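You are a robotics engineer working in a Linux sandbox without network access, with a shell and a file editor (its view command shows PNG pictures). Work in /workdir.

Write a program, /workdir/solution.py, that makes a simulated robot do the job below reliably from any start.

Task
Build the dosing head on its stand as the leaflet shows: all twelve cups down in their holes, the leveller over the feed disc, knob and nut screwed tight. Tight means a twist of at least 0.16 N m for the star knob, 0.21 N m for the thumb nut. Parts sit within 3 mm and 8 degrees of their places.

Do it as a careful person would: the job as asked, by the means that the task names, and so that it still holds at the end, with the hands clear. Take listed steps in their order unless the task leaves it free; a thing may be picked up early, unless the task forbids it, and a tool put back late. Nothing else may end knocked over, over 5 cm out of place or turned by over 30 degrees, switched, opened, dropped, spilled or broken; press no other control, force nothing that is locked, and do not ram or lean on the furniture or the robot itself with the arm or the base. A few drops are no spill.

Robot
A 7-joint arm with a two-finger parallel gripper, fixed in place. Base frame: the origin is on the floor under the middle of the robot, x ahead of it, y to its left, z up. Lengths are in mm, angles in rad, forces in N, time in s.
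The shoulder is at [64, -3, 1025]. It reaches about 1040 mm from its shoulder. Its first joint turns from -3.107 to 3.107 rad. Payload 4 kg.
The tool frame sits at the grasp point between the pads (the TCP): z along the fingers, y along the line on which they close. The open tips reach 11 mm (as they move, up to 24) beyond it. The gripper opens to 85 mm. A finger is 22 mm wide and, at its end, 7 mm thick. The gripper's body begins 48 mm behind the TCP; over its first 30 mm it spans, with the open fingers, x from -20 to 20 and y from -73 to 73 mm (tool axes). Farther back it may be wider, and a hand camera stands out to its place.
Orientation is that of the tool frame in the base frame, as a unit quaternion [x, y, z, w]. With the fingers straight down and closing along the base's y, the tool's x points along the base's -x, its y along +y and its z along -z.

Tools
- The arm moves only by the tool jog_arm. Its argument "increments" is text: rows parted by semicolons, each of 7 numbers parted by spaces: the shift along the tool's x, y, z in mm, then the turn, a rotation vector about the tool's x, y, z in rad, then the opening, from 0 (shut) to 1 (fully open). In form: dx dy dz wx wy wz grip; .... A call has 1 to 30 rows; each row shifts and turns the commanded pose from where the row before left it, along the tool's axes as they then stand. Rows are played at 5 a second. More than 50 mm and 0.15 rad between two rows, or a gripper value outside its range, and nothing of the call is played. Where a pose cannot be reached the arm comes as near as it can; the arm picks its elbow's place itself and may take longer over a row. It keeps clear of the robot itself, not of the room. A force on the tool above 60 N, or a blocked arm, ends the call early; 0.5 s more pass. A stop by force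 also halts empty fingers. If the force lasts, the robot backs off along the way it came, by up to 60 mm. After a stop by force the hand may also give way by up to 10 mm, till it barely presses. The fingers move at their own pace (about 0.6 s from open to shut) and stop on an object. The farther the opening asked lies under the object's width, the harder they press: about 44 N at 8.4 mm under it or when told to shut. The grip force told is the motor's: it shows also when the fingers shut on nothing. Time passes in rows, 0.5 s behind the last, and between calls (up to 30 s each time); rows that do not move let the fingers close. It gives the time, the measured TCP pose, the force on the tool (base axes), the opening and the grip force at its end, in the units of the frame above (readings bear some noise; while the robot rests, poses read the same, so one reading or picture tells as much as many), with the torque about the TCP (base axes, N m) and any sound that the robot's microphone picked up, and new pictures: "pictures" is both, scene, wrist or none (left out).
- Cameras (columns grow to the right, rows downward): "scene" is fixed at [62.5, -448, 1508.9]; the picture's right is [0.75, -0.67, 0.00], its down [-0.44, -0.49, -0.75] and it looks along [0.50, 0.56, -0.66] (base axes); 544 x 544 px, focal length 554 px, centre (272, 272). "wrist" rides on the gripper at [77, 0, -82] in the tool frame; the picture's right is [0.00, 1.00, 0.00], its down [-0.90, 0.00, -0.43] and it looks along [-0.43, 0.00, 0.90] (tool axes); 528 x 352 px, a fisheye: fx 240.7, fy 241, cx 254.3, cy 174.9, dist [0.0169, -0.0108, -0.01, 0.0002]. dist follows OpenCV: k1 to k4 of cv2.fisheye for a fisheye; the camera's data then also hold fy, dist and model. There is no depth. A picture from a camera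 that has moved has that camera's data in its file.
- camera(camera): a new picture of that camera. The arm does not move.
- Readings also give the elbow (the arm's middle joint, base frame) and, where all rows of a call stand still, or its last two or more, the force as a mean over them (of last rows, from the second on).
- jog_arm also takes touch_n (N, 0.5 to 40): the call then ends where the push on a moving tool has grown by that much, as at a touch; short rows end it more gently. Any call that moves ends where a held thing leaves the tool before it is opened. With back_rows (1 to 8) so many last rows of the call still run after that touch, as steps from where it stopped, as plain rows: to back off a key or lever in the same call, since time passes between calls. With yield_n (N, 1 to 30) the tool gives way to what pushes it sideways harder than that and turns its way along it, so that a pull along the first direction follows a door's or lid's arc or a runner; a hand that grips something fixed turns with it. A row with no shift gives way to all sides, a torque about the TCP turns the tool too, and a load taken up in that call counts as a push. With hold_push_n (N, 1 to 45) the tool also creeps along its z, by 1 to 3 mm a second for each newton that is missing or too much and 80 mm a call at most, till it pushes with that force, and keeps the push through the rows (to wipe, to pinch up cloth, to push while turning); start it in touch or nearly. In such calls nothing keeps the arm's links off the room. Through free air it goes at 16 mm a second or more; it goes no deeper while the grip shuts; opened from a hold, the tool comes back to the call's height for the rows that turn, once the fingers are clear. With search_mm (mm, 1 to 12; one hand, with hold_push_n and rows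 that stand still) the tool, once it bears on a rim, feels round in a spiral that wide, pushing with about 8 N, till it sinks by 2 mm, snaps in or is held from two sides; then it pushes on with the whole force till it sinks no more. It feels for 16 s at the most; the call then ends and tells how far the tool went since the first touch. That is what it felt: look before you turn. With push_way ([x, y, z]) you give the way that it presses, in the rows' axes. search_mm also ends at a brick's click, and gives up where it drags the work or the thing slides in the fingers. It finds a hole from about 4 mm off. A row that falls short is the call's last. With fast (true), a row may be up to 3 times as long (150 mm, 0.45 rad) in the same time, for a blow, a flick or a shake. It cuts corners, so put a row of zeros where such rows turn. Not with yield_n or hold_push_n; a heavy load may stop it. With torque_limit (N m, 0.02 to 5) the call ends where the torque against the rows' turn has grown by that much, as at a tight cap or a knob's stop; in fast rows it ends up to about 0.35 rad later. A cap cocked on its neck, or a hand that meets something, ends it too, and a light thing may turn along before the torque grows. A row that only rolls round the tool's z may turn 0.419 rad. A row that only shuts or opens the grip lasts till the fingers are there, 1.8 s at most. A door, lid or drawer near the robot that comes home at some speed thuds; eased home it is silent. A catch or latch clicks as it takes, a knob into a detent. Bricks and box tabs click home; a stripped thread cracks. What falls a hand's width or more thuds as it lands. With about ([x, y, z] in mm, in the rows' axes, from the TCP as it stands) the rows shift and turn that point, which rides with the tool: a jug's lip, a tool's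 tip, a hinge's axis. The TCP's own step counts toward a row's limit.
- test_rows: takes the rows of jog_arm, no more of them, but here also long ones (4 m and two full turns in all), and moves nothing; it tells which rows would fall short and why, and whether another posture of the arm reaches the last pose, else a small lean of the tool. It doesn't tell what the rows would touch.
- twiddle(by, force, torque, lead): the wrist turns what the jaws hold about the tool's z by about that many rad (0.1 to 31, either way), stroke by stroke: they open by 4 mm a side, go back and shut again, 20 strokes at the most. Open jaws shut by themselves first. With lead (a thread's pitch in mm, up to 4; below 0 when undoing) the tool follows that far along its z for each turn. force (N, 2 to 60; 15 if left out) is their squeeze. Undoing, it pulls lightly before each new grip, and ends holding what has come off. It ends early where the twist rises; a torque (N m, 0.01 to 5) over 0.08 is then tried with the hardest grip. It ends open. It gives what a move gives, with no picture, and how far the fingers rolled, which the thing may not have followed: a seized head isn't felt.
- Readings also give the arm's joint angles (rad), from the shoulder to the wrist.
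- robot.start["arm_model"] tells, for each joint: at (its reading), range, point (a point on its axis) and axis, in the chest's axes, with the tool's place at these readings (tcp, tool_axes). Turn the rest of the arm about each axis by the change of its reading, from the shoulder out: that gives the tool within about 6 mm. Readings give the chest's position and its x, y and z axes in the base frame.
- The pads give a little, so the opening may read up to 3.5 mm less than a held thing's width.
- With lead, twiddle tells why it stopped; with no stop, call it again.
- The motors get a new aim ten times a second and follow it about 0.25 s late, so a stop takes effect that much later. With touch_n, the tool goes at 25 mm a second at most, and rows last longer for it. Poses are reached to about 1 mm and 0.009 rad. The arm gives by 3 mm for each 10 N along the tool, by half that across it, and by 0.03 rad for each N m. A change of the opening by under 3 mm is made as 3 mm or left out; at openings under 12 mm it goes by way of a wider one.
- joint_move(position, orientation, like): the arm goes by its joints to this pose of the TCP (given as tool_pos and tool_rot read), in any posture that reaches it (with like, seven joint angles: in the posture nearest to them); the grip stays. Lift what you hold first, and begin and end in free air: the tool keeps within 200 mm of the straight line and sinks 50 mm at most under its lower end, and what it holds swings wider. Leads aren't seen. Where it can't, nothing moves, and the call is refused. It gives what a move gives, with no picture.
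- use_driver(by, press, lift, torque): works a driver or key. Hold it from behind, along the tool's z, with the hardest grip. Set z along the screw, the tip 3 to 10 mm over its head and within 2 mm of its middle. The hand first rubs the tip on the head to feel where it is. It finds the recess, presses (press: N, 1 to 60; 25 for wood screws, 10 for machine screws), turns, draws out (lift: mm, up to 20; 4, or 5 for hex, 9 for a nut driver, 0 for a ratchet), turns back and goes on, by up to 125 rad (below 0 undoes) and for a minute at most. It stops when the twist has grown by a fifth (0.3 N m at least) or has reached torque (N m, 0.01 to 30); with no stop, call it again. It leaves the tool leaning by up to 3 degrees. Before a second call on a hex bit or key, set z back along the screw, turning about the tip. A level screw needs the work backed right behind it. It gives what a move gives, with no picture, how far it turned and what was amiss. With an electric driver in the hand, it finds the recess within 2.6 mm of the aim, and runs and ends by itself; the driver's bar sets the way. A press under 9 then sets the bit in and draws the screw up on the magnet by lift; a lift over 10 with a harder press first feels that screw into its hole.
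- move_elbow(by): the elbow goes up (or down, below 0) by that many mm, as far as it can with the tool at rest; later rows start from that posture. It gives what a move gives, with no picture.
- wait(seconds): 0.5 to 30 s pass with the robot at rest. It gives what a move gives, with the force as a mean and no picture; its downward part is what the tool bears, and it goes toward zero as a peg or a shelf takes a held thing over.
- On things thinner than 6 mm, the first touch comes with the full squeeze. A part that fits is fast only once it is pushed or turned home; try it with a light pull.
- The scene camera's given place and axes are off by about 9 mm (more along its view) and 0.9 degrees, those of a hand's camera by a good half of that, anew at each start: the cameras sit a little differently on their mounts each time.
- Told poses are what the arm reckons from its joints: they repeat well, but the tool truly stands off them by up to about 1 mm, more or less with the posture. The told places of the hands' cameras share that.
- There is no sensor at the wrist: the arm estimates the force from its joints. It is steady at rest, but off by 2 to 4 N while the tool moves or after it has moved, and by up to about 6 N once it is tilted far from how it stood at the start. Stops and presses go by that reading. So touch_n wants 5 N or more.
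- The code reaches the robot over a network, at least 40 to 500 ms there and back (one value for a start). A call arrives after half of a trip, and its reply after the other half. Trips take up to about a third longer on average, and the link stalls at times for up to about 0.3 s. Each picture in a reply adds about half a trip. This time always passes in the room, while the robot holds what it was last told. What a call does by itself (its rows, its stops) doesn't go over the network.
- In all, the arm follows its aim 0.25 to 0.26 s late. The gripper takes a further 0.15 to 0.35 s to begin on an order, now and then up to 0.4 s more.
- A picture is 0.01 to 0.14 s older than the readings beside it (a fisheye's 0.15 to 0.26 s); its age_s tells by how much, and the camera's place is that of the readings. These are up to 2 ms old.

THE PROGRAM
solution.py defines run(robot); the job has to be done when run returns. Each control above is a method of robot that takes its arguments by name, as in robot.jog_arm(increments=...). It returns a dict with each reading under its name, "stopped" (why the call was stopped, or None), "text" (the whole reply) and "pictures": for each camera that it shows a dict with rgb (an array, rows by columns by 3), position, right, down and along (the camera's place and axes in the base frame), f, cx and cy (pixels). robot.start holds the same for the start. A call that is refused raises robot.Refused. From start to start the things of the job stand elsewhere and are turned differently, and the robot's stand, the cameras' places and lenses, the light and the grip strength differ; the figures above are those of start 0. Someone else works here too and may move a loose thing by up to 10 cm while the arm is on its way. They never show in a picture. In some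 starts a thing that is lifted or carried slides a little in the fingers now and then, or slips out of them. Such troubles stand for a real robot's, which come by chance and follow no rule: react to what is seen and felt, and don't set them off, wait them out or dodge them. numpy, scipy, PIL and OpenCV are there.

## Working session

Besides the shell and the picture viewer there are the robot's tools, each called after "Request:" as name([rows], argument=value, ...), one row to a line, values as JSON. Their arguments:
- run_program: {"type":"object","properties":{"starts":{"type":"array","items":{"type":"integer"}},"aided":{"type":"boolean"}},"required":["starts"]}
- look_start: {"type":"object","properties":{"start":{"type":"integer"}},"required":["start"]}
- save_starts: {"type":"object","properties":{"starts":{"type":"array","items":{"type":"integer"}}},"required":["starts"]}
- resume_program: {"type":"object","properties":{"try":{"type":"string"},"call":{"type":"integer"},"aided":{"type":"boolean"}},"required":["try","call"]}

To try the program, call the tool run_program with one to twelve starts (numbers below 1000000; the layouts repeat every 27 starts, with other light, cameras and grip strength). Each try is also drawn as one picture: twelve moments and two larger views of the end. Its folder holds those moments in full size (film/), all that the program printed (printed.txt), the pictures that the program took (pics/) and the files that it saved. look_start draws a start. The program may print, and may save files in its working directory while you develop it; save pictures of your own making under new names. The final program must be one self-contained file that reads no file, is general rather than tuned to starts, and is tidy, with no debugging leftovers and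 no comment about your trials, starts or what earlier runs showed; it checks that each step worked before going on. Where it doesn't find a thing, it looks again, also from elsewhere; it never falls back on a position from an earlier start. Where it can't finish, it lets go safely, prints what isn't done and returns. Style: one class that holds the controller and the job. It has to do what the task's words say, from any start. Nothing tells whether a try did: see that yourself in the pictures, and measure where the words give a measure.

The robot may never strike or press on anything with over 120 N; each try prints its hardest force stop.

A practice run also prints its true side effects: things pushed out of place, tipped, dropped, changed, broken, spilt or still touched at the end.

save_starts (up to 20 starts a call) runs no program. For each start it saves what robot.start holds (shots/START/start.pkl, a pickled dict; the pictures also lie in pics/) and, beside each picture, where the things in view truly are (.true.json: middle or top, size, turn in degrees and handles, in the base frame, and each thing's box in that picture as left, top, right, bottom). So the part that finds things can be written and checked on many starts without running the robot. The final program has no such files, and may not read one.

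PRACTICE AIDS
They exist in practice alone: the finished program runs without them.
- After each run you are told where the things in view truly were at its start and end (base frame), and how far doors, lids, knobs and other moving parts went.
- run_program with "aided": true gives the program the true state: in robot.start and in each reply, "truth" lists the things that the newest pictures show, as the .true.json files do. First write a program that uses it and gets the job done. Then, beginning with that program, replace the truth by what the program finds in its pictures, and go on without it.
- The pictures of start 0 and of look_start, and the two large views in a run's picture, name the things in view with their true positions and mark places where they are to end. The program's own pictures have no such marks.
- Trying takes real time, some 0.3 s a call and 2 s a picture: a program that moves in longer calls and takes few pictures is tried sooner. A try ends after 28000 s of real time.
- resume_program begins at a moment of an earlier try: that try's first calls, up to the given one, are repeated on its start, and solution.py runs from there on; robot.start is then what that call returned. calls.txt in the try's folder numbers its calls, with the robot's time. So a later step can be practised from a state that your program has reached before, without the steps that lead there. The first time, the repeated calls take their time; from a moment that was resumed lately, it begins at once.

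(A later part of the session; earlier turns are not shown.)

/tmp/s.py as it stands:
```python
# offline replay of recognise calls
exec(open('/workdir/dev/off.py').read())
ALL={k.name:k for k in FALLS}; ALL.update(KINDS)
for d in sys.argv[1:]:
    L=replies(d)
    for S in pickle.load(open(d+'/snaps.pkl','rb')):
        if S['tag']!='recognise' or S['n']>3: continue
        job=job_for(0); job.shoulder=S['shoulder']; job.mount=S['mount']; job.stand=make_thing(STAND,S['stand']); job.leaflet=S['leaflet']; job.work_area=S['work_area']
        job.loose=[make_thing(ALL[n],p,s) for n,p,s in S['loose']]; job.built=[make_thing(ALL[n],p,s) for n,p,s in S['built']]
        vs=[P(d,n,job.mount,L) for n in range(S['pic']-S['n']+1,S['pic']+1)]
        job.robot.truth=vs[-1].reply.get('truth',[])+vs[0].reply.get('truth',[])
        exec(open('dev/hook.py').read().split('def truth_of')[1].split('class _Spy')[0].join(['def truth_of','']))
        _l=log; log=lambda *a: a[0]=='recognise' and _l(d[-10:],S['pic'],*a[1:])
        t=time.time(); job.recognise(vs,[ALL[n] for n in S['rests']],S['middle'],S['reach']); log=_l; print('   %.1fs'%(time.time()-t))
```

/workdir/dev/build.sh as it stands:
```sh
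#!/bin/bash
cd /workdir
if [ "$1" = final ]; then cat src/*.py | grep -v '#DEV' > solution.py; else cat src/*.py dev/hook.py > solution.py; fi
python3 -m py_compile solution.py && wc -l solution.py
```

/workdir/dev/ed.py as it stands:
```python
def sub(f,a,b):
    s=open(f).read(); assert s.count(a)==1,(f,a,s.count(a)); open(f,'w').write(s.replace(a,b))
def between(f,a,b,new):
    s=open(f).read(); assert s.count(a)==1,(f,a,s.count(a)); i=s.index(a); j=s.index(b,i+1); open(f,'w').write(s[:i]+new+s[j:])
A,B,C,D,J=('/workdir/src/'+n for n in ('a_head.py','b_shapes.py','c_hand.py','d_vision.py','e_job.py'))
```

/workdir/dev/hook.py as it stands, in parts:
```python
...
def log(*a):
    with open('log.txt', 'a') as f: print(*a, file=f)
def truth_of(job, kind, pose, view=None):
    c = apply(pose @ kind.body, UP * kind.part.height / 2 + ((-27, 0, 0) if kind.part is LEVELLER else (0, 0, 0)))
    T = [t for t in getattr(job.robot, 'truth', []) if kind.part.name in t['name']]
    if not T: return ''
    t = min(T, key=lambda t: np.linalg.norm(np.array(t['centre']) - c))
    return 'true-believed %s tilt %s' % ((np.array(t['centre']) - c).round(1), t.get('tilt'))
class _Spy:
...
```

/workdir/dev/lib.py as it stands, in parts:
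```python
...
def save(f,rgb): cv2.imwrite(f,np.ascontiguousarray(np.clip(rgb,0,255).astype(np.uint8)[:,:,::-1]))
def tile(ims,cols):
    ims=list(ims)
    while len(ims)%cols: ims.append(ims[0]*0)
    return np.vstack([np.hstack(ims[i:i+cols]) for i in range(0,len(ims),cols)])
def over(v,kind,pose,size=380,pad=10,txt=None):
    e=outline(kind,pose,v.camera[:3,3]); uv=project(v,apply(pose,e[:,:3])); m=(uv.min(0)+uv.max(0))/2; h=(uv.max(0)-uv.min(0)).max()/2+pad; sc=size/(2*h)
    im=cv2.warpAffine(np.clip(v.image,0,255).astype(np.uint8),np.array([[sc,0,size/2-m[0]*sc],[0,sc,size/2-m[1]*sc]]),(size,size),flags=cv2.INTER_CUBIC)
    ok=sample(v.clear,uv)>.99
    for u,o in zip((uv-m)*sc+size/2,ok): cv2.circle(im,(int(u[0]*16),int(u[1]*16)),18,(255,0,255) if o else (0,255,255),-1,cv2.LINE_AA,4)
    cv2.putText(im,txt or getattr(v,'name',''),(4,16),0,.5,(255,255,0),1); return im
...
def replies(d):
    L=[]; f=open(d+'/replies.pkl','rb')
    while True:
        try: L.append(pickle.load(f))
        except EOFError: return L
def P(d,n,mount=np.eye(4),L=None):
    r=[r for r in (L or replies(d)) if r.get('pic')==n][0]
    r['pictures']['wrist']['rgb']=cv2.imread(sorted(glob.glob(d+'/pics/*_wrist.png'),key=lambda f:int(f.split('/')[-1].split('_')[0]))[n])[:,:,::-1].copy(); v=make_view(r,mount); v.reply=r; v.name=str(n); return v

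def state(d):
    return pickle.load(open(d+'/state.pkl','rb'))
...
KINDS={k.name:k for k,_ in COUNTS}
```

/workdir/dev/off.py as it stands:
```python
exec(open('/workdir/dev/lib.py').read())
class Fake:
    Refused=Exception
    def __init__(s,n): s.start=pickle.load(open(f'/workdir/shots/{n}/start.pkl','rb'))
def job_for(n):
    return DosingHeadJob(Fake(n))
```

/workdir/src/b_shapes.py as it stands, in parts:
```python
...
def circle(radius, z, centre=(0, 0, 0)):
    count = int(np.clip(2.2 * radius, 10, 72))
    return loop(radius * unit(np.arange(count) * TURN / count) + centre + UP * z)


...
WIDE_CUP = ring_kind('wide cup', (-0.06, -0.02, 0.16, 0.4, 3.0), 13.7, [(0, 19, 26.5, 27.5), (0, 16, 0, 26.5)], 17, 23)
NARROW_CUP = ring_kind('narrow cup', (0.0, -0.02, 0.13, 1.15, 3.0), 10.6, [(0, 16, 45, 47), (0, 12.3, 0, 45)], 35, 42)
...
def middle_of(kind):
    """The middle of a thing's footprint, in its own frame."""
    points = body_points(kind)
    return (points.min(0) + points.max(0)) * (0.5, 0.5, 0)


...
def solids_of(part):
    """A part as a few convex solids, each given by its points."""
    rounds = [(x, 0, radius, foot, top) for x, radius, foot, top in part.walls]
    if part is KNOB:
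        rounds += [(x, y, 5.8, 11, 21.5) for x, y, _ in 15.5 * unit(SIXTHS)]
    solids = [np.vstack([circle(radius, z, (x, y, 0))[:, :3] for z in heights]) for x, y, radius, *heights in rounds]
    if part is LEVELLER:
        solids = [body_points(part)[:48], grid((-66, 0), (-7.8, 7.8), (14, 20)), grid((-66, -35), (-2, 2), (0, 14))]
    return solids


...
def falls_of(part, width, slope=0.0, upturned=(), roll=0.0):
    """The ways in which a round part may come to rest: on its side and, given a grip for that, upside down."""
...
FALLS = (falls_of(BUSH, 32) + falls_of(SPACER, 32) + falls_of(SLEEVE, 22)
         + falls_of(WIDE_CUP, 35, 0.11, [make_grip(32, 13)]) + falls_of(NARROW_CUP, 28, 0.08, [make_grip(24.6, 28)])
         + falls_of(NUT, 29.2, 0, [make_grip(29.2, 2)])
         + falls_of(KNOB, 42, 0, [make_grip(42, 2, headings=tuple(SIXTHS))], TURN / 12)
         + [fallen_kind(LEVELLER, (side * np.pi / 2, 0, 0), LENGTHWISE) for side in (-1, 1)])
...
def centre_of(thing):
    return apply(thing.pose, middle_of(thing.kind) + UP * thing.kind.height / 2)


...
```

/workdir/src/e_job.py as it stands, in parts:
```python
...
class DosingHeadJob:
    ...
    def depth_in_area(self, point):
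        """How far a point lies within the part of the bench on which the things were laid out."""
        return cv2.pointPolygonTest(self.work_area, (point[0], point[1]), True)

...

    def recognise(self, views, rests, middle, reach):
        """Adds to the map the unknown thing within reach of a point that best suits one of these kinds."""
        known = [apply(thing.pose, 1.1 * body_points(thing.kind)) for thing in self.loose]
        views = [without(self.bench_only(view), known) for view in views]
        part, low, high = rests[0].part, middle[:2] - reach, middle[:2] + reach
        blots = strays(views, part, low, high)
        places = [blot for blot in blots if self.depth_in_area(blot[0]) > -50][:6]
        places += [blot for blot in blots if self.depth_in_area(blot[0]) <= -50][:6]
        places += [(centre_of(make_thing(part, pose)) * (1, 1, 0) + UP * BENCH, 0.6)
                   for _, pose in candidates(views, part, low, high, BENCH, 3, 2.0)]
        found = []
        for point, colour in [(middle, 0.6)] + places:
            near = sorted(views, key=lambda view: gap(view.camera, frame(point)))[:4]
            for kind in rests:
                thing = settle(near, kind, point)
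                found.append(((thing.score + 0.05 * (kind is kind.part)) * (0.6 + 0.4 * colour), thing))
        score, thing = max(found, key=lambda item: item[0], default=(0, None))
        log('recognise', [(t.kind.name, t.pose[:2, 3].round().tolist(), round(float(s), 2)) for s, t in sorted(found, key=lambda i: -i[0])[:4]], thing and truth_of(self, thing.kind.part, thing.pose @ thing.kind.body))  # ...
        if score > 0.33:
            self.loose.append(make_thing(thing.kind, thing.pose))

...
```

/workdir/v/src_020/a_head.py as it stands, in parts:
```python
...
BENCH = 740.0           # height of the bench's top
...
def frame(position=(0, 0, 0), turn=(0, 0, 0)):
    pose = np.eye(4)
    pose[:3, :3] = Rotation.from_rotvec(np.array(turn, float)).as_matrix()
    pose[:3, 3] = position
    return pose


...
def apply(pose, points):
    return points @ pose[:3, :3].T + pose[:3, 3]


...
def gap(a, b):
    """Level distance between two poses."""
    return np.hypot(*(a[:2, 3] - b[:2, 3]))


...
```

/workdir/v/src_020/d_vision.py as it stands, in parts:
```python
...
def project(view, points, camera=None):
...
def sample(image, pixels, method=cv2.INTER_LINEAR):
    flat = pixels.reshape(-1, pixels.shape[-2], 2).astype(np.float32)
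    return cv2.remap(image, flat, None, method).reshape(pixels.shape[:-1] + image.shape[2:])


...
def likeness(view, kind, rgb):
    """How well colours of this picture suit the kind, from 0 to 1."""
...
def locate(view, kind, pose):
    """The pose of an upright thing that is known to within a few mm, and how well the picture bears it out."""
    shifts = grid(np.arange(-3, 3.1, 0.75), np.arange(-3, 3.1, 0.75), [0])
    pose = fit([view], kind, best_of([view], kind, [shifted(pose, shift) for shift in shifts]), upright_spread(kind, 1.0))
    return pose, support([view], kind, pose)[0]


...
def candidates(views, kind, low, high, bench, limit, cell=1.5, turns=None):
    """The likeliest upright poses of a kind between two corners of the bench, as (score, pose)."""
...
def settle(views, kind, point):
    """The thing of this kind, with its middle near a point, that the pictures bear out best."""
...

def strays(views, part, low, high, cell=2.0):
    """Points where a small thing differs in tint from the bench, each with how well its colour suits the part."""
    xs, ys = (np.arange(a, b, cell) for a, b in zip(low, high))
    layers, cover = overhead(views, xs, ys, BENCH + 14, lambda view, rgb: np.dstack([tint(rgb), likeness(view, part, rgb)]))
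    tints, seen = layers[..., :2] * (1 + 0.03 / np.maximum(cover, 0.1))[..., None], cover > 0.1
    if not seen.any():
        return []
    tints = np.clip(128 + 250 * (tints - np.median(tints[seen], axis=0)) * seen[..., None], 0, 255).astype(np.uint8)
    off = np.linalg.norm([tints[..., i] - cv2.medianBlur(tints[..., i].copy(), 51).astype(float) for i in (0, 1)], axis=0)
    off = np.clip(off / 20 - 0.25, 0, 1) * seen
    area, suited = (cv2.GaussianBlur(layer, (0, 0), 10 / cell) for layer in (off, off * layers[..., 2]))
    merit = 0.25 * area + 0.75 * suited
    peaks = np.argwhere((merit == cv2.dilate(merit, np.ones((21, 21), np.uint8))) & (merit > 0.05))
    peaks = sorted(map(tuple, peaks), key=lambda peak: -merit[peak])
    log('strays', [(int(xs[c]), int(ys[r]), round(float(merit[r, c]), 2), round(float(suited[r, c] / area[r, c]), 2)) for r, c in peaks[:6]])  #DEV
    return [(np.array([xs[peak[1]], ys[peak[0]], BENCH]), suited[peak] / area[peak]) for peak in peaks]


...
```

```bash
cd /workdir; cat > /tmp/e.py <<'EOF'
exec(open('/workdir/dev/ed.py').read())
between(J,"        part, low, high = rests[0].part","        log('recognise'",'''        part, low, high = rests[0].part, middle[:2] - reach, middle[:2] + reach
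        blots = strays(views, part, low, high)
        places = [middle] + [blot for blot in blots if self.depth_in_area(blot) > -50][:6]
        places += [blot for blot in blots if self.depth_in_area(blot) <= -50][:5]
        places += [apply(pose, middle_of(part)) for _, pose in candidates(views, part, low, high, BENCH, 3, 2.0)]
        found = []
        for point, kind in itertools.product(places, rests):
            near = sorted(views, key=lambda view: gap(view.camera, frame(point)))[:4]
            thing = settle(near, kind, point)
            likely = 1 - 0.2 * np.linalg.norm((point - middle)[:2]) / reach + 0.05 * (kind is part)
            found.append((thing.score * likely * (0.3 + 0.7 * colouring(near, thing)), thing))
            thing.note = round(float(thing.score), 2), round(float(colouring(near, thing)), 2)  #DEV
        score, thing = max(found, key=lambda item: item[0])
''')
sub(J,"round(float(s), 2)) for s, t in sorted(found, key=lambda i: -i[0])[:4]]","round(float(s), 2), t.note) for s, t in _distinct(found)]")
sub(D,'''def strays(views, part, low, high, cell=2.0):
    """Points where a small thing differs in tint from the bench, each with how well its colour suits the part."""''','''def colouring(views, thing):
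    """How well the thing's colour shows where it would be, from 0 to 1."""
    total = count = 0.0
    for view in views:
        pixels = project(view, apply(thing.pose, thing.kind.patch))
        clear = sample(view.clear, pixels)
        total += (clear * likeness(view, thing.kind, sample(view.image, pixels))).sum()
        count += clear.sum()
    return total / (count + 3)


def strays(views, part, low, high, cell=2.0):
    """Points where a small thing differs in tint from the bench, first those whose colour suits the part."""''')
sub(D,"    return [(np.array([xs[peak[1]], ys[peak[0]], BENCH]), suited[peak] / area[peak]) for peak in peaks]","    return [np.array([xs[column], ys[row], BENCH]) for row, column in peaks]")
s=open(D).read(); s=''.join(l for l in s.splitlines(True) if "log('strays'" not in l); open(D,'w').write(s)
sub(J,'''    def recognise(self''','''    def recognise(self''')
open(D,'a').write('''def _distinct(found):  #DEV
    out = []  #DEV
    for s, t in sorted(found, key=lambda i: -i[0]):  #DEV
        if len(out) < 3 and not any(o.kind is t.kind and gap(o.pose, t.pose) < 15 for _, o in out): out.append((s, t))  #DEV
    return out  #DEV
''')
EOF
python3 /tmp/e.py; (python3 /tmp/s.py runs/020_start12 runs/020_start24 > /tmp/o1 2>&1 &  python3 /tmp/s.py runs/019_start9 > /tmp/o2 2>&1; wait); cat /tmp/o1 /tmp/o2 | grep -v '^   ' | sed -e 's/true-believed/d/' -e "s/[()',]//g" -e 's/\.0\b//g' -e 's/ cup//g' -e 's/thumb //g'| cut -c1-220
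```

```text
20_start12 36 [wide [571 685] 0.6 0.65 0.89 upturned wide [569 688] 0.6 0.74 0.79 toppled wide [572 687] 0.44 0.5 0.89] d [-1.8  2.   0.2] tilt 180
20_start12 43 [toppled wide [485 365] 0.49 0.55 0.87 upturned wide [544 356] 0.42 0.53 0.8 toppled wide [543 353] 0.33 0.4 0.81] d [-1.  -0.1  0.5] tilt 81
20_start12 50 [wide [459 350] 0.76 0.77 0.95 upturned wide [461 349] 0.53 0.64 0.77 toppled wide [459 348] 0.43 0.49 0.83] d [-0.  -0.5  0.2] tilt 0
20_start12 56 [wide [458 347] 0.78 0.77 0.94 toppled wide [458 347] 0.46 0.51 0.86 wide [523 464] 0.41 0.49 0.81] d [-0.4 -0.1  0.2] tilt 0
20_start12 87 [upturned wide [562 212] 0.55 0.63 0.87 wide [564 210] 0.48 0.52 0.88 upturned wide [546 353] 0.47 0.59 0.86] d [-0.  -0.7  0.2] tilt 180
20_start12 93 [upturned wide [544 363] 0.34 0.43 0.79 toppled wide [468 521] 0.3 0.38 0.8 wide [541 366] 0.3 0.36 0.79] d [ 93.5 -58.3  19.2] tilt 0
20_start12 133 [toppled wide [398 829] 0.29 0.37 0.7 toppled wide [397 699] 0.26 0.38 0.65 toppled wide [419 859] 0.25 0.29 0.8] d [ 240.2 -523.9   15.5] tilt 0
20_start12 149 [toppled wide [398 828] 0.32 0.38 0.79 toppled wide [397 698] 0.29 0.43 0.67 upturned wide [397 829] 0.21 0.24 0.83] d [ 240.  -522.9   15.5] tilt 0
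20_start12 155 [toppled wide [398 817] 0.3 0.39 0.78 toppled wide [430 861] 0.28 0.42 0.68 toppled wide [397 702] 0.22 0.29 0.68] d [ 240.  -512.3   15.5] tilt 0
20_start12 161 [toppled wide [444 863] 0.49 0.52 0.92 upturned wide [445 862] 0.4 0.42 0.93 toppled wide [445 996] 0.4 0.47 0.91] d [ 194.3 -557.7   15.5] tilt 0
20_start24 113 [leveller [921 286] 0.73 0.84 0.85 upturned leveller [930 285] 0.58 0.7 0.86 toppled leveller [909 228] 0.42 0.49 0.89] 
019_start9 23 [toppled wide [454 88] 0.44 0.49 0.87 upturned wide [453 73] 0.27 0.3 0.88 wide [457 87] 0.26 0.28 0.87] d [-0.2  0.3  0.5] tilt 81
019_start9 31 [toppled wide [475 -197] 0.46 0.51 0.87 upturned wide [631 -217] 0.42 0.54 0.83 toppled wide [630 -217] 0.38 0.48 0.85] d [-1.3 -1.  -0.5] tilt 82
019_start9 38 [toppled wide [575 -194] 0.52 0.58 0.85 upturned wide [632 -224] 0.47 0.55 0.85 wide [635 -219] 0.4 0.47 0.81] d [ 0.  -0.3  0.5] tilt 81
019_start9 45 [toppled wide [575 -193] 0.49 0.56 0.83 upturned wide [635 -220] 0.43 0.52 0.84 wide [634 -222] 0.38 0.44 0.81] d [-0.7 -0.4  0.5] tilt 81
019_start9 52 [upturned wide [636 -216] 0.44 0.53 0.82 toppled wide [577 -192] 0.43 0.47 0.88 wide [635 -220] 0.38 0.44 0.8] d [-60.4  22.7   4.2] tilt 81
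019_start9 59 [wide [475 -199] 0.74 0.76 0.92 upturned wide [474 -200] 0.55 0.7 0.72 toppled wide [474 -197] 0.46 0.51 0.89] d [-1.  -0.7  0.2] tilt 0
019_start9 70 [toppled narrow [436 141] 0.75 0.82 0.9 upturned narrow [438 136] 0.27 0.32 0.79 narrow [438 140] 0.21 0.24 0.8] d [-0.2 -0.2 -0.2] tilt 85
019_start9 77 [toppled narrow [552 -133] 0.65 0.81 0.72 toppled narrow [629 -214] 0.2 0.35 0.47 toppled narrow [767 -192] 0.2 0.32 0.63] d [-0.3 -0.4 -0.2] tilt 85
019_start9 84 [toppled narrow [549 -135] 0.63 0.79 0.71 toppled narrow [674 -10] 0.2 0.34 0.54 toppled narrow [769 -189] 0.19 0.32 0.63] d [-0.7  0.3 -0.2] tilt 85
019_start9 91 [toppled narrow [547 -136] 0.65 0.83 0.7 toppled narrow [628 -213] 0.2 0.34 0.47 toppled narrow [768 -187] 0.19 0.31 0.62] d [-0.8 -0.  -0.2] tilt 85
019_start9 98 [toppled narrow [547 -135] 0.64 0.8 0.72 toppled narrow [676 -7] 0.2 0.34 0.55 toppled narrow [629 -215] 0.2 0.35 0.46] d [-1.2 -0.4 -0.2] tilt 85
019_start9 105 [toppled narrow [547 -133] 0.69 0.83 0.77 toppled narrow [769 -189] 0.19 0.31 0.63 toppled narrow [631 -220] 0.18 0.35 0.38] d [-0.3 -1.9 -0.2] tilt 85
019_start9 112 [narrow [451 85] 0.91 0.89 0.96 upturned narrow [451 85] 0.43 0.68 0.46 toppled narrow [445 74] 0.23 0.31 0.63] d [-0.3 -0.8 -0.5] tilt 0
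019_start9 123 [toppled nut [480 440] 0.46 0.67 0.55 nut [480 443] 0.33 0.46 0.55 nut [642 512] 0.21 0.73 0.02] 
019_start9 130 [toppled nut [440 169] 0.48 0.8 0.42 nut [441 171] 0.38 0.47 0.66 upturned nut [441 166] 0.3 0.45 0.51] 
019_start9 137 [toppled nut [439 169] 0.44 0.69 0.47 nut [441 168] 0.37 0.5 0.56 upturned nut [441 167] 0.22 0.36 0.44] 
019_start9 144 [toppled nut [439 169] 0.42 0.69 0.45 nut [441 168] 0.37 0.5 0.58 nut [503 202] 0.23 0.73 0.02] 
019_start9 151 [toppled nut [514 -140] 0.54 0.77 0.56 nut [514 -142] 0.47 0.57 0.68 upturned nut [513 -143] 0.26 0.4 0.49] 
019_start9 158 [toppled nut [439 171] 0.48 0.79 0.45 nut [441 173] 0.4 0.52 0.62 upturned nut [440 167] 0.29 0.43 0.54] 
019_start9 165 [nut [647 -218] 0.85 0.88 0.89 upturned nut [647 -217] 0.57 0.64 0.85 toppled nut [645 -220] 0.57 0.63 0.88] 
019_start9 204 [toppled post sleeve [528 84] 0.75 0.9 0.75 post sleeve [532 80] 0.21 0.3 0.51 toppled post sleeve [680 21] 0.13 0.39 0.12] 
019_start9 211 [post sleeve [519 29] 0.79 0.89 0.78 toppled post sleeve [519 27] 0.35 0.58 0.44 toppled post sleeve [513 -95] 0.1 0.27 0.13] 
019_start9 222 [toppled dose spacer [519 27] 0.75 0.91 0.74 dose spacer [518 26] 0.32 0.47 0.5 dose spacer [504 126] 0.19 0.57 0.05] d [-0.6 -0.  -1. ] tilt 90
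019_start9 229 [dose spacer [520 29] 0.86 0.94 0.83 toppled dose spacer [520 29] 0.45 0.62 0.64 dose spacer [506 199] 0.18 0.6 0.04] 
```

```bash
cd /workdir; grep -m1 '^seen' runs/020_start12/log.txt | sed -e "s/[()',]//g" ; cat > /tmp/k.py <<'EOF'
exec(open('dev/lib.py').read())
ALL={k.name:k for k in FALLS}; ALL.update(KINDS)
d='runs/020_start12'; L=replies(d); S=state(d); M=S['mount']; ims=[]
for n,kn,pt in ((43,'toppled wide cup',(485,365)),(36,'upturned wide cup',(569,688)),(161,'toppled wide cup',(444,863))):
    vs=[P(d,i,M,L) for i in range(n-2,n+1)]; t=settle(vs,ALL[kn],np.array([*pt,BENCH]))
    ims+=[over(v,t.kind,t.pose,370,pad=14) for v in vs]
    v=P(d,n+2,M,L) if n<100 else vs[0]; ims.append(over(v,t.kind,locate(v,t.kind,t.pose)[0],370,pad=14))
save('/tmp/a.png',tile(ims,4))
EOF
python3 /tmp/k.py
```

```text
seen [feed disc [803.1 -122.3] 1.82 cup disc [690.3 502.2] 1.7 narrow cup [538.5 -156.3] 0.94 narrow cup [460.3 3.7] 0.93 narrow cup [634.7 -134.8] 0.91 narrow cup [606.2 -43.8] 0.91 narrow cup [538.8 -1.5] 0.91 narrow cup [543.7 131.0] 0.87 wide cup [454.7 685.7] 0.82 wide cup [533.7 290.0] 0.81 dose spacer [458.6 119.9] 0.81 thumb nut [544.6 361.3] 0.8 wide cup [526.3 485.6] 0.79 wide cup [522.5 626.2] 0.79 wide cup [507.4 201.1] 0.77 wide cup [630.8 663.2] 0.76 thrust bush [431.7 343.5] 0.75 leveller [578.8 -212.9] 0.72 post sleeve [474.4 531.5] 0.7 star knob [716.2 63.7] 0.6]
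```

View /tmp/a.png

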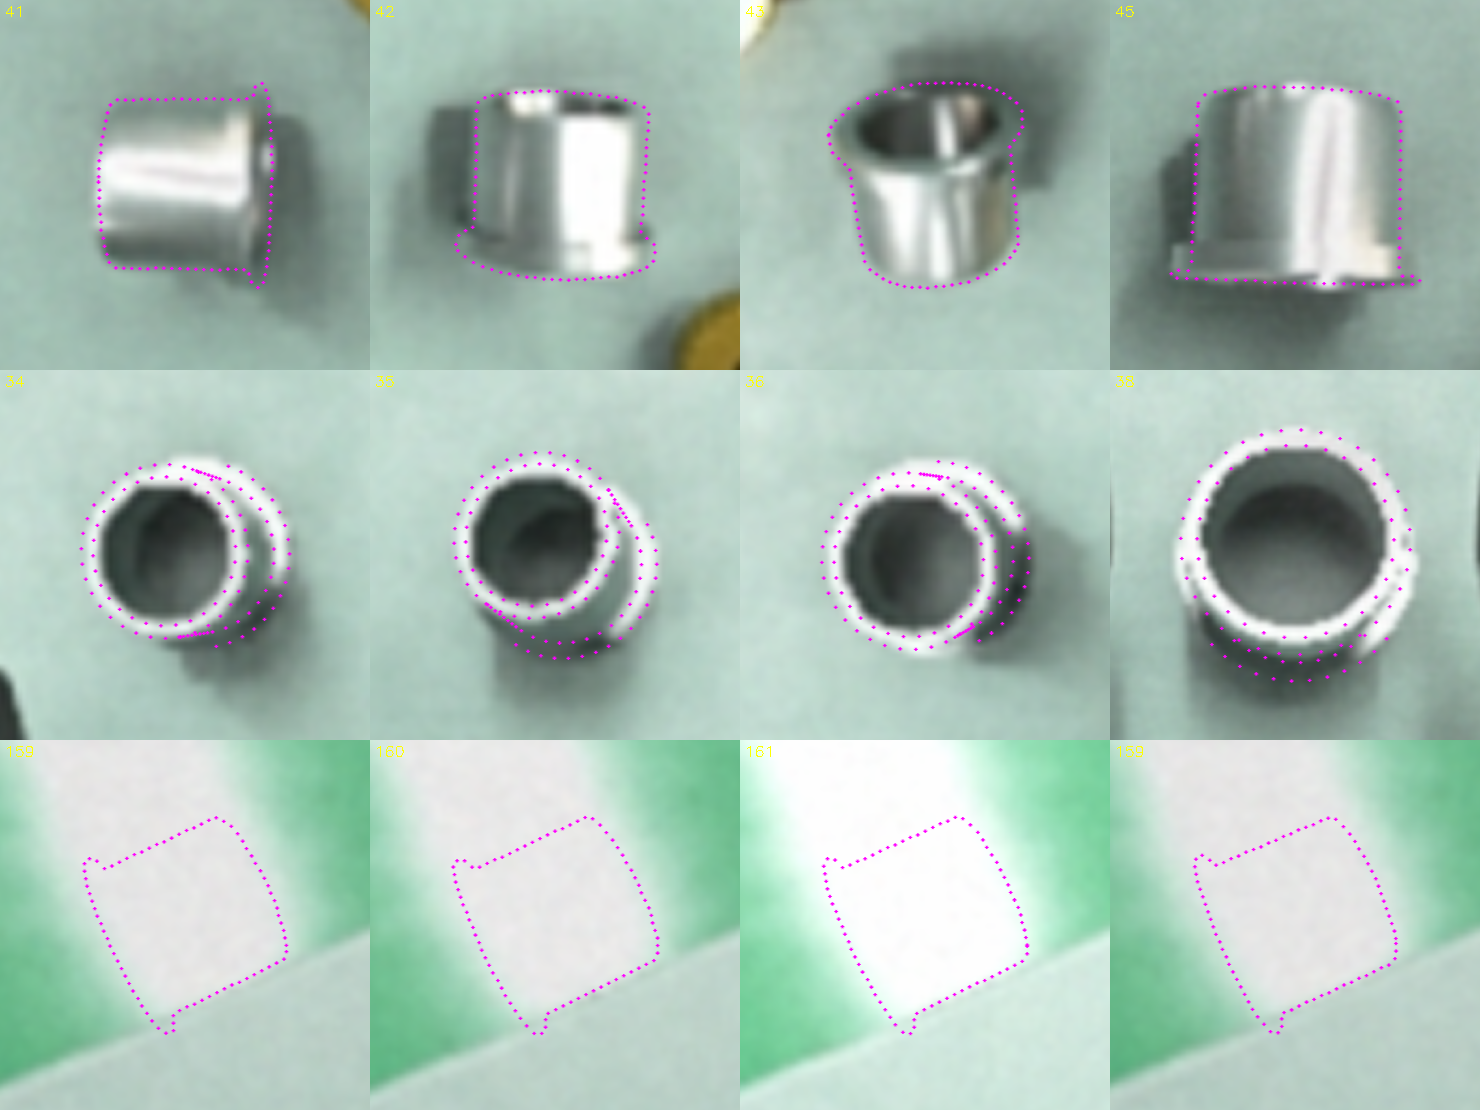

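```bash
cd /workdir; cat > /tmp/e.py <<'EOF'
exec(open('/workdir/dev/ed.py').read())
between(J,"        found = []\n        for point, kind in itertools.product(places, rests):","        log('recognise'",'''        found = []
        for point in places:
            near = sorted(views, key=lambda view: gap(view.camera, frame(point)))[:4]
            thing = max((settle(near, kind, point) for kind in rests), key=lambda thing: thing.score)
            likely = 1 - 0.2 * np.linalg.norm((point - middle)[:2]) / reach - 0.15 * (self.depth_in_area(point) < -50)
            thing.note = round(float(thing.score), 2), round(float(colouring(near, thing)), 2)  #DEV
            if all(gap(other.pose, thing.pose) > other.kind.radius or other.kind.period for other in self.loose):
                found.append((thing.score * likely * (0.3 + 0.7 * colouring(near, thing)), thing))
        score, thing = max(found, key=lambda item: item[0], default=(0, None))
''')
sub(J,"        if score > 0.33:\n","        if score > 0.3:\n")
sub(D,'''        pixels = project(view, apply(thing.pose, thing.kind.patch))
        clear''','''        pixels = project(view, 0.8 * apply(thing.pose, thing.kind.patch) + 0.2 * centre_of(thing))
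        clear''')
sub(B,'''    solids = [np.vstack([circle(radius, z, (x, y, 0))''','''    if part is WIDE_CUP or part is NARROW_CUP:
        rounds.append((0, 0, part.radius, part.height - 3.5, part.height))
    solids = [np.vstack([circle(radius, z, (x, y, 0))''')
sub(B,"falls_of(WIDE_CUP, 35, 0.11,","falls_of(WIDE_CUP, 35, 0.135,")
sub(B,"falls_of(NARROW_CUP, 28, 0.08,","falls_of(NARROW_CUP, 28, 0.085,")
EOF
python3 /tmp/e.py; (python3 /tmp/s.py runs/020_start12 runs/020_start24 > /tmp/o1 2>&1 &  python3 /tmp/s.py runs/019_start9 > /tmp/o2 2>&1; wait); cat /tmp/o1 /tmp/o2 | grep -v '^   ' | sed -e 's/true-believed/d/' -e "s/[()',]//g" -e 's/\.0\b//g' -e 's/ cup//g' -e 's/thumb //g' -e 's/^[0-9]*_start//' | awk '{print}' | cut -c1-110; dev/build.sh;  rm -rf v/src_022; cp -r src v/src_022
```

```text
12 36 [upturned wide [569 688] 0.58 0.74 0.76 toppled wide [420 806] 0.17 0.28 0.87 toppled wide [491 587] 0.1
12 43 [toppled wide [485 365] 0.52 0.58 0.88 toppled wide [469 518] 0.29 0.38 0.83 toppled wide [520 601] 0.25
12 50 [wide [459 350] 0.68 0.77 0.86 upturned wide [458 345] 0.41 0.53 0.69 toppled wide [519 602] 0.25 0.38 0
12 56 [wide [459 348] 0.71 0.77 0.89 toppled wide [473 515] 0.29 0.37 0.85 toppled wide [518 604] 0.22 0.33 0.
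12 87 [upturned wide [562 212] 0.52 0.63 0.82 toppled wide [624 331] 0.15 0.2 0.77 toppled wide [734 217] 0.12
12 93 [toppled wide [468 520] 0.3 0.38 0.79 toppled wide [664 339] 0.14 0.2 0.8 toppled wide [366 260] 0.09 0.
12 133 [toppled wide [398 828] 0.31 0.39 0.92 toppled wide [398 701] 0.24 0.38 0.78 toppled wide [419 859] 0.2
12 149 [toppled wide [398 826] 0.3 0.38 0.92 toppled wide [397 693] 0.23 0.38 0.77 toppled wide [414 861] 0.2 
12 155 [toppled wide [398 816] 0.28 0.39 0.94 toppled wide [429 857] 0.24 0.44 0.64 toppled wide [398 703] 0.2
12 161 [toppled wide [444 863] 0.42 0.52 0.92 toppled wide [402 832] 0.34 0.45 0.91 toppled wide [445 996] 0.3
24 113 [leveller [921 286] 0.7 0.84 0.86 leveller [903 242] 0.35 0.45 0.75 leveller [817 344] 0.06 0.19 0] 
9 23 [toppled wide [454 88] 0.49 0.55 0.88 toppled wide [435 360] 0.26 0.37 0.82 toppled wide [649 15] 0.18 0.
9 31 [toppled wide [475 -198] 0.51 0.56 0.87 toppled wide [470 -219] 0.29 0.32 0.85 toppled wide [373 -204] 0.
9 38 [toppled wide [575 -194] 0.58 0.65 0.84 upturned wide [632 -224] 0.47 0.55 0.86 toppled wide [768 -200] 0
9 45 [toppled wide [575 -193] 0.56 0.63 0.84 toppled wide [768 -200] 0.18 0.25 0.78 toppled wide [833 -225] 0.
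9 52 [toppled wide [577 -192] 0.41 0.45 0.89 toppled wide [577 -209] 0.28 0.31 0.89 toppled wide [768 -200] 0.
9 59 [wide [475 -199] 0.67 0.76 0.85 upturned wide [475 -194] 0.37 0.53 0.58 upturned wide [470 -217] 0.23 0.2
9 70 [toppled narrow [436 141] 0.77 0.85 0.89 toppled narrow [634 14] 0.16 0.29 0.52 narrow [506 289] 0.13 0.2
9 77 [toppled narrow [552 -132] 0.78 0.86 0.88 toppled narrow [767 -192] 0.2 0.32 0.64 toppled narrow [703 -26
9 84 [toppled narrow [549 -135] 0.76 0.86 0.83 toppled narrow [674 -7] 0.21 0.35 0.56 toppled narrow [769 -189
9 91 [toppled narrow [547 -136] 0.78 0.88 0.83 toppled narrow [767 -187] 0.19 0.31 0.63 toppled narrow [731 70
9 98 [toppled narrow [547 -135] 0.77 0.86 0.84 toppled narrow [676 -6] 0.21 0.34 0.59 toppled narrow [769 -190
9 105 [toppled narrow [548 -134] 0.79 0.88 0.85 toppled narrow [766 -186] 0.19 0.31 0.62 toppled narrow [703 -
9 112 [narrow [451 85] 0.78 0.89 0.82 toppled narrow [650 22] 0.17 0.29 0.59 toppled narrow [508 292] 0.13 0.2
9 123 [toppled nut [480 441] 0.49 0.69 0.58 toppled nut [375 413] 0.06 0.28 0.01 toppled nut [258 396] 0.05 0.
9 130 [toppled nut [440 169] 0.55 0.8 0.56 toppled nut [498 344] 0.19 0.75 0 toppled nut [431 369] 0.18 0.7 0.
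9 137 [toppled nut [439 169] 0.5 0.69 0.6 toppled nut [501 348] 0.2 0.75 0.02 upturned nut [430 369] 0.18 0.68
9 144 [toppled nut [439 169] 0.47 0.69 0.56 upturned nut [430 369] 0.19 0.71 0.02 toppled nut [374 7] 0.1 0.39
9 151 [toppled nut [514 -140] 0.63 0.77 0.73 toppled nut [449 55] 0.15 0.58 0.02 toppled nut [677 9] 0.11 0.44
9 158 [toppled nut [439 170] 0.56 0.8 0.58 upturned nut [430 369] 0.17 0.66 0.02 toppled nut [373 7] 0.09 0.32
9 165 [nut [647 -218] 0.83 0.88 0.92 toppled nut [821 -192] 0.12 0.44 0.02 toppled nut [873 -13] 0.07 0.3 0.03
9 204 [toppled post sleeve [528 84] 0.7 0.9 0.68 toppled post sleeve [680 21] 0.13 0.39 0.12 toppled post slee
9 211 [post sleeve [519 29] 0.6 0.89 0.53 toppled post sleeve [513 -95] 0.09 0.27 0.12 toppled post sleeve [66
9 222 [toppled dose spacer [519 27] 0.76 0.91 0.76 dose spacer [504 126] 0.18 0.57 0.05 dose spacer [505 199] 
9 229 [dose spacer [520 29] 0.84 0.94 0.85 dose spacer [506 199] 0.17 0.6 0.04 dose spacer [679 21] 0.12 0.41 
1588 solution.py
```

```bash
cd /workdir; python3 - <<'EOF'
exec(open('/workdir/dev/ed.py').read())
sub(J,"> other.kind.radius or other.kind.period","> other.kind.radius + 6 or other.kind.period")
EOF
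dev/build.sh;  rm -rf v/src_022; cp -r src v/src_022
```

```text
1588 solution.py
```

Request:
run_program(starts=[24,10,12,15], aided=true)

```text
start 24: the program ran to its end; ended at 1612 s after 564 calls; force stops 0; side effects: none; picture: runs/022_start24/film.png
truly, at the start (base frame, mm): thrust bush middle [417.0, 581.0, 748.0], turned 112.0 degrees; cup disc middle [496.0, 459.0, 753.0], turned 116.0 degrees; wide cup middle [373.0, 664.0, 754.0], turned 17.0 degrees; wide cup middle [274.0, 417.0, 754.0], turned 108.0 degrees; wide cup middle [465.0, 297.0, 754.0], turned 145.0 degrees; wide cup middle [327.0, 353.0, 754.0], turned 20.0 degrees; wide cup middle [166.0, 598.0, 754.0], turned 112.0 degrees; wide cup middle [226.0, 469.0, 754.0], turned 161.0 degrees; dose spacer middle [378.0, 263.0, 746.0], turned -101.0 degrees; feed disc middle [761.0, 178.0, 752.0], turned -136.0 degrees; narrow cup middle [862.0, 3.0, 763.0], turned 173.0 degrees; narrow cup middle [499.0, 118.0, 763.0], turned 152.0 degrees; narrow cup middle [788.0, 14.0, 763.0], turned -19.0 degrees; narrow cup middle [704.0, -46.0, 763.0], turned 64.0 degrees; narrow cup middle [535.0, 264.0, 763.0], turned -179.0 degrees; narrow cup middle [632.0, 119.0, 763.0], turned -81.0 degrees
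truly, at the end (base frame, mm): cup disc middle [605.0, 336.0, 787.0], turned 75.0 degrees; wide cup middle [567.0, 299.0, 773.0], turned -28.0 degrees; wide cup middle [618.0, 286.0, 773.0], turned 93.0 degrees; feed disc middle [605.0, 336.0, 824.0], turned -104.0 degrees; narrow cup middle [655.0, 323.0, 799.0], turned 153.0 degrees; narrow cup middle [618.0, 286.0, 799.0], turned -158.0 degrees; narrow cup middle [642.0, 372.0, 799.0], turned 50.0 degrees; narrow cup middle [568.0, 299.0, 799.0], turned 103.0 degrees; narrow cup middle [591.0, 386.0, 799.0], turned -146.0 degrees; narrow cup middle [555.0, 349.0, 799.0], turned -85.0 degrees; post sleeve middle [674.0, 267.0, 811.0], turned -146.0 degrees; leaf leveller middle [946.0, 272.0, 750.0], turned -129.0 degrees; star knob middle [605.0, 336.0, 848.0], turned 105.0 degrees; thumb nut middle [868.0, 97.0, 748.0], turned 4.0 degrees
Setback: the upturned leveller cannot be gripped where it is.
Setback: the upturned leveller cannot be gripped where it is.
Setback: the upturned leveller cannot be gripped where it is.
Setback: the upturned leveller cannot be gripped where it is.
Setback: the upturned leveller cannot be gripped where it is.
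Setback: the upturned leveller cannot be gripped where it is.
Setback: the upturned leveller cannot be gripped where it is.
Not done: leveller, thumb nut.

start 10: the program ran to its end; ended at 1233 s after 403 calls; force stops 0; side effects: none; picture: runs/022_start10/film.png
truly, at the start (base frame, mm): thrust bush middle [700.0, 393.0, 748.0], turned -118.0 degrees; cup disc middle [684.0, 565.0, 753.0], turned 167.0 degrees; wide cup middle [545.0, 479.0, 754.0], turned 81.0 degrees; wide cup middle [447.0, 474.0, 754.0], turned 175.0 degrees; wide cup middle [433.0, 553.0, 754.0], turned 112.0 degrees; wide cup middle [437.0, 660.0, 754.0], turned -173.0 degrees; wide cup middle [542.0, 660.0, 754.0], turned 4.0 degrees; wide cup middle [547.0, 376.0, 754.0], turned -35.0 degrees; dose spacer middle [475.0, 419.0, 746.0], turned -11.0 degrees; feed disc middle [683.0, 12.0, 752.0], turned -83.0 degrees; narrow cup middle [462.0, 241.0, 763.0], turned -140.0 degrees; narrow cup middle [524.0, 88.0, 763.0], turned 166.0 degrees; narrow cup middle [614.0, -132.0, 763.0], turned 100.0 degrees; narrow cup middle [540.0, -63.0, 763.0], turned 72.0 degrees; narrow cup middle [523.0, -217.0, 763.0], turned -126.0 degrees; narrow cup middle [571.0, 202.0, 763.0], turned -27.0 degrees
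truly, at the end (base frame, mm): cup disc middle [665.0, 260.0, 787.0], turned 90.0 degrees; wide cup middle [639.0, 215.0, 773.0], turned 168.0 degrees; wide cup middle [639.0, 305.0, 773.0], turned 80.0 degrees; wide cup middle [613.0, 260.0, 773.0], turned -62.0 degrees; feed disc middle [665.0, 260.0, 824.0], turned -91.0 degrees; narrow cup middle [691.0, 304.0, 799.0], turned -150.0 degrees; narrow cup middle [691.0, 215.0, 799.0], turned 160.0 degrees; narrow cup middle [612.0, 260.0, 799.0], turned 133.0 degrees; narrow cup middle [639.0, 305.0, 799.0], turned 83.0 degrees; narrow cup middle [639.0, 215.0, 799.0], turned -76.0 degrees; narrow cup middle [716.0, 259.0, 799.0], turned -84.0 degrees; post sleeve middle [665.0, 163.0, 811.0], turned 146.0 degrees; leaf leveller middle [665.0, 190.0, 835.0], turned -91.0 degrees; star knob middle [665.0, 260.0, 848.0], turned 2.0 degrees; thumb nut middle [665.0, 163.0, 854.0], turned 114.0 degrees
The dosing head is built.

start 12: the program ran to its end; ended at 1382 s after 550 calls; force stops 0; side effects: none; picture: runs/022_start12/film.png
truly, at the start (base frame, mm): thrust bush middle [432.0, 344.0, 748.0], turned 177.0 degrees; cup disc middle [691.0, 502.0, 753.0], turned -70.0 degrees; wide cup middle [455.0, 686.0, 754.0], turned -104.0 degrees; wide cup middle [631.0, 663.0, 754.0], turned -51.0 degrees; wide cup middle [526.0, 486.0, 754.0], turned -167.0 degrees; wide cup middle [507.0, 202.0, 754.0], turned 43.0 degrees; wide cup middle [522.0, 626.0, 754.0], turned -161.0 degrees; wide cup middle [534.0, 290.0, 754.0], turned 47.0 degrees; dose spacer middle [458.0, 120.0, 746.0], turned 12.0 degrees; feed disc middle [803.0, -122.0, 752.0], turned -155.0 degrees; narrow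 cup middle [606.0, -44.0, 763.0], turned 21.0 degrees; narrow cup middle [538.0, -156.0, 763.0], turned 146.0 degrees; narrow cup middle [543.0, 131.0, 763.0], turned 175.0 degrees; narrow cup middle [539.0, -2.0, 763.0], turned -41.0 degrees; narrow cup middle [460.0, 3.0, 763.0], turned -107.0 degrees; narrow cup middle [635.0, -135.0, 763.0], turned 85.0 degrees
truly, at the end (base frame, mm): cup disc middle [665.0, 260.0, 787.0], turned -89.0 degrees; wide cup middle [613.0, 259.0, 773.0], turned -140.0 degrees; wide cup middle [640.0, 215.0, 773.0], turned -165.0 degrees; feed disc middle [665.0, 260.0, 824.0], turned -150.0 degrees; narrow cup middle [614.0, 259.0, 799.0], turned 63.0 degrees; narrow cup middle [639.0, 306.0, 799.0], turned 143.0 degrees; narrow cup middle [692.0, 216.0, 799.0], turned 137.0 degrees; narrow cup middle [717.0, 260.0, 799.0], turned -134.0 degrees; narrow cup middle [640.0, 215.0, 799.0], turned 134.0 degrees; post sleeve middle [665.0, 163.0, 811.0], turned -157.0 degrees; leaf leveller middle [665.0, 190.0, 835.0], turned -90.0 degrees; star knob middle [665.0, 260.0, 848.0], turned 1.0 degrees; thumb nut middle [665.0, 163.0, 854.0], turned 54.0 degrees
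Setback: the narrow cup does not go in.
Setback: the narrow cup slipped out of the fingers.
The dosing head is built.

start 15: the program ran to its end; ended at 1554 s after 514 calls; force stops 0; side effects: none; picture: runs/022_start15/film.png
truly, at the start (base frame, mm): thrust bush middle [561.0, 121.0, 748.0], turned -51.0 degrees; cup disc middle [471.0, 508.0, 753.0], turned -34.0 degrees; wide cup middle [325.0, 429.0, 754.0], turned 148.0 degrees; wide cup middle [485.0, 303.0, 754.0], turned -169.0 degrees; wide cup middle [272.0, 671.0, 754.0], turned -81.0 degrees; wide cup middle [305.0, 315.0, 754.0], turned 16.0 degrees; wide cup middle [437.0, 355.0, 754.0], turned -50.0 degrees; wide cup middle [354.0, 633.0, 754.0], turned 123.0 degrees; dose spacer middle [635.0, 140.0, 746.0], turned 88.0 degrees; feed disc middle [821.0, 157.0, 752.0], turned -61.0 degrees; narrow cup middle [513.0, 218.0, 763.0], turned -89.0 degrees; narrow cup middle [659.0, 83.0, 763.0], turned 64.0 degrees; narrow cup middle [700.0, -91.0, 763.0], turned -90.0 degrees; narrow cup middle [602.0, 37.0, 763.0], turned 17.0 degrees; narrow cup middle [821.0, -51.0, 763.0], turned 41.0 degrees; narrow cup middle [693.0, -17.0, 763.0], turned -125.0 degrees
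truly, at the end (base frame, mm): cup disc middle [604.0, 336.0, 787.0], turned -45.0 degrees; wide cup middle [618.0, 285.0, 773.0], turned -179.0 degrees; wide cup middle [567.0, 299.0, 773.0], turned 126.0 degrees; feed disc middle [605.0, 336.0, 824.0], turned -45.0 degrees; narrow cup middle [654.0, 322.0, 799.0], turned -54.0 degrees; narrow cup middle [591.0, 387.0, 799.0], turned 102.0 degrees; narrow cup middle [567.0, 300.0, 799.0], turned -12.0 degrees; narrow cup middle [618.0, 286.0, 799.0], turned 30.0 degrees; narrow cup middle [641.0, 372.0, 799.0], turned 81.0 degrees; narrow cup middle [554.0, 350.0, 799.0], turned -54.0 degrees; post sleeve middle [673.0, 267.0, 811.0], turned -86.0 degrees; leaf leveller middle [654.0, 287.0, 835.0], turned -45.0 degrees; star knob middle [604.0, 336.0, 848.0], turned -39.0 degrees; thumb nut middle [673.0, 268.0, 854.0], turned 7.0 degrees
Setback: the cup disc slipped out of the fingers.
Setback: the wide cup slipped out of the fingers.
Setback: the wide cup slipped out of the fingers.
Setback: the thumb nut slipped out of the fingers.
The dosing head is built.
```

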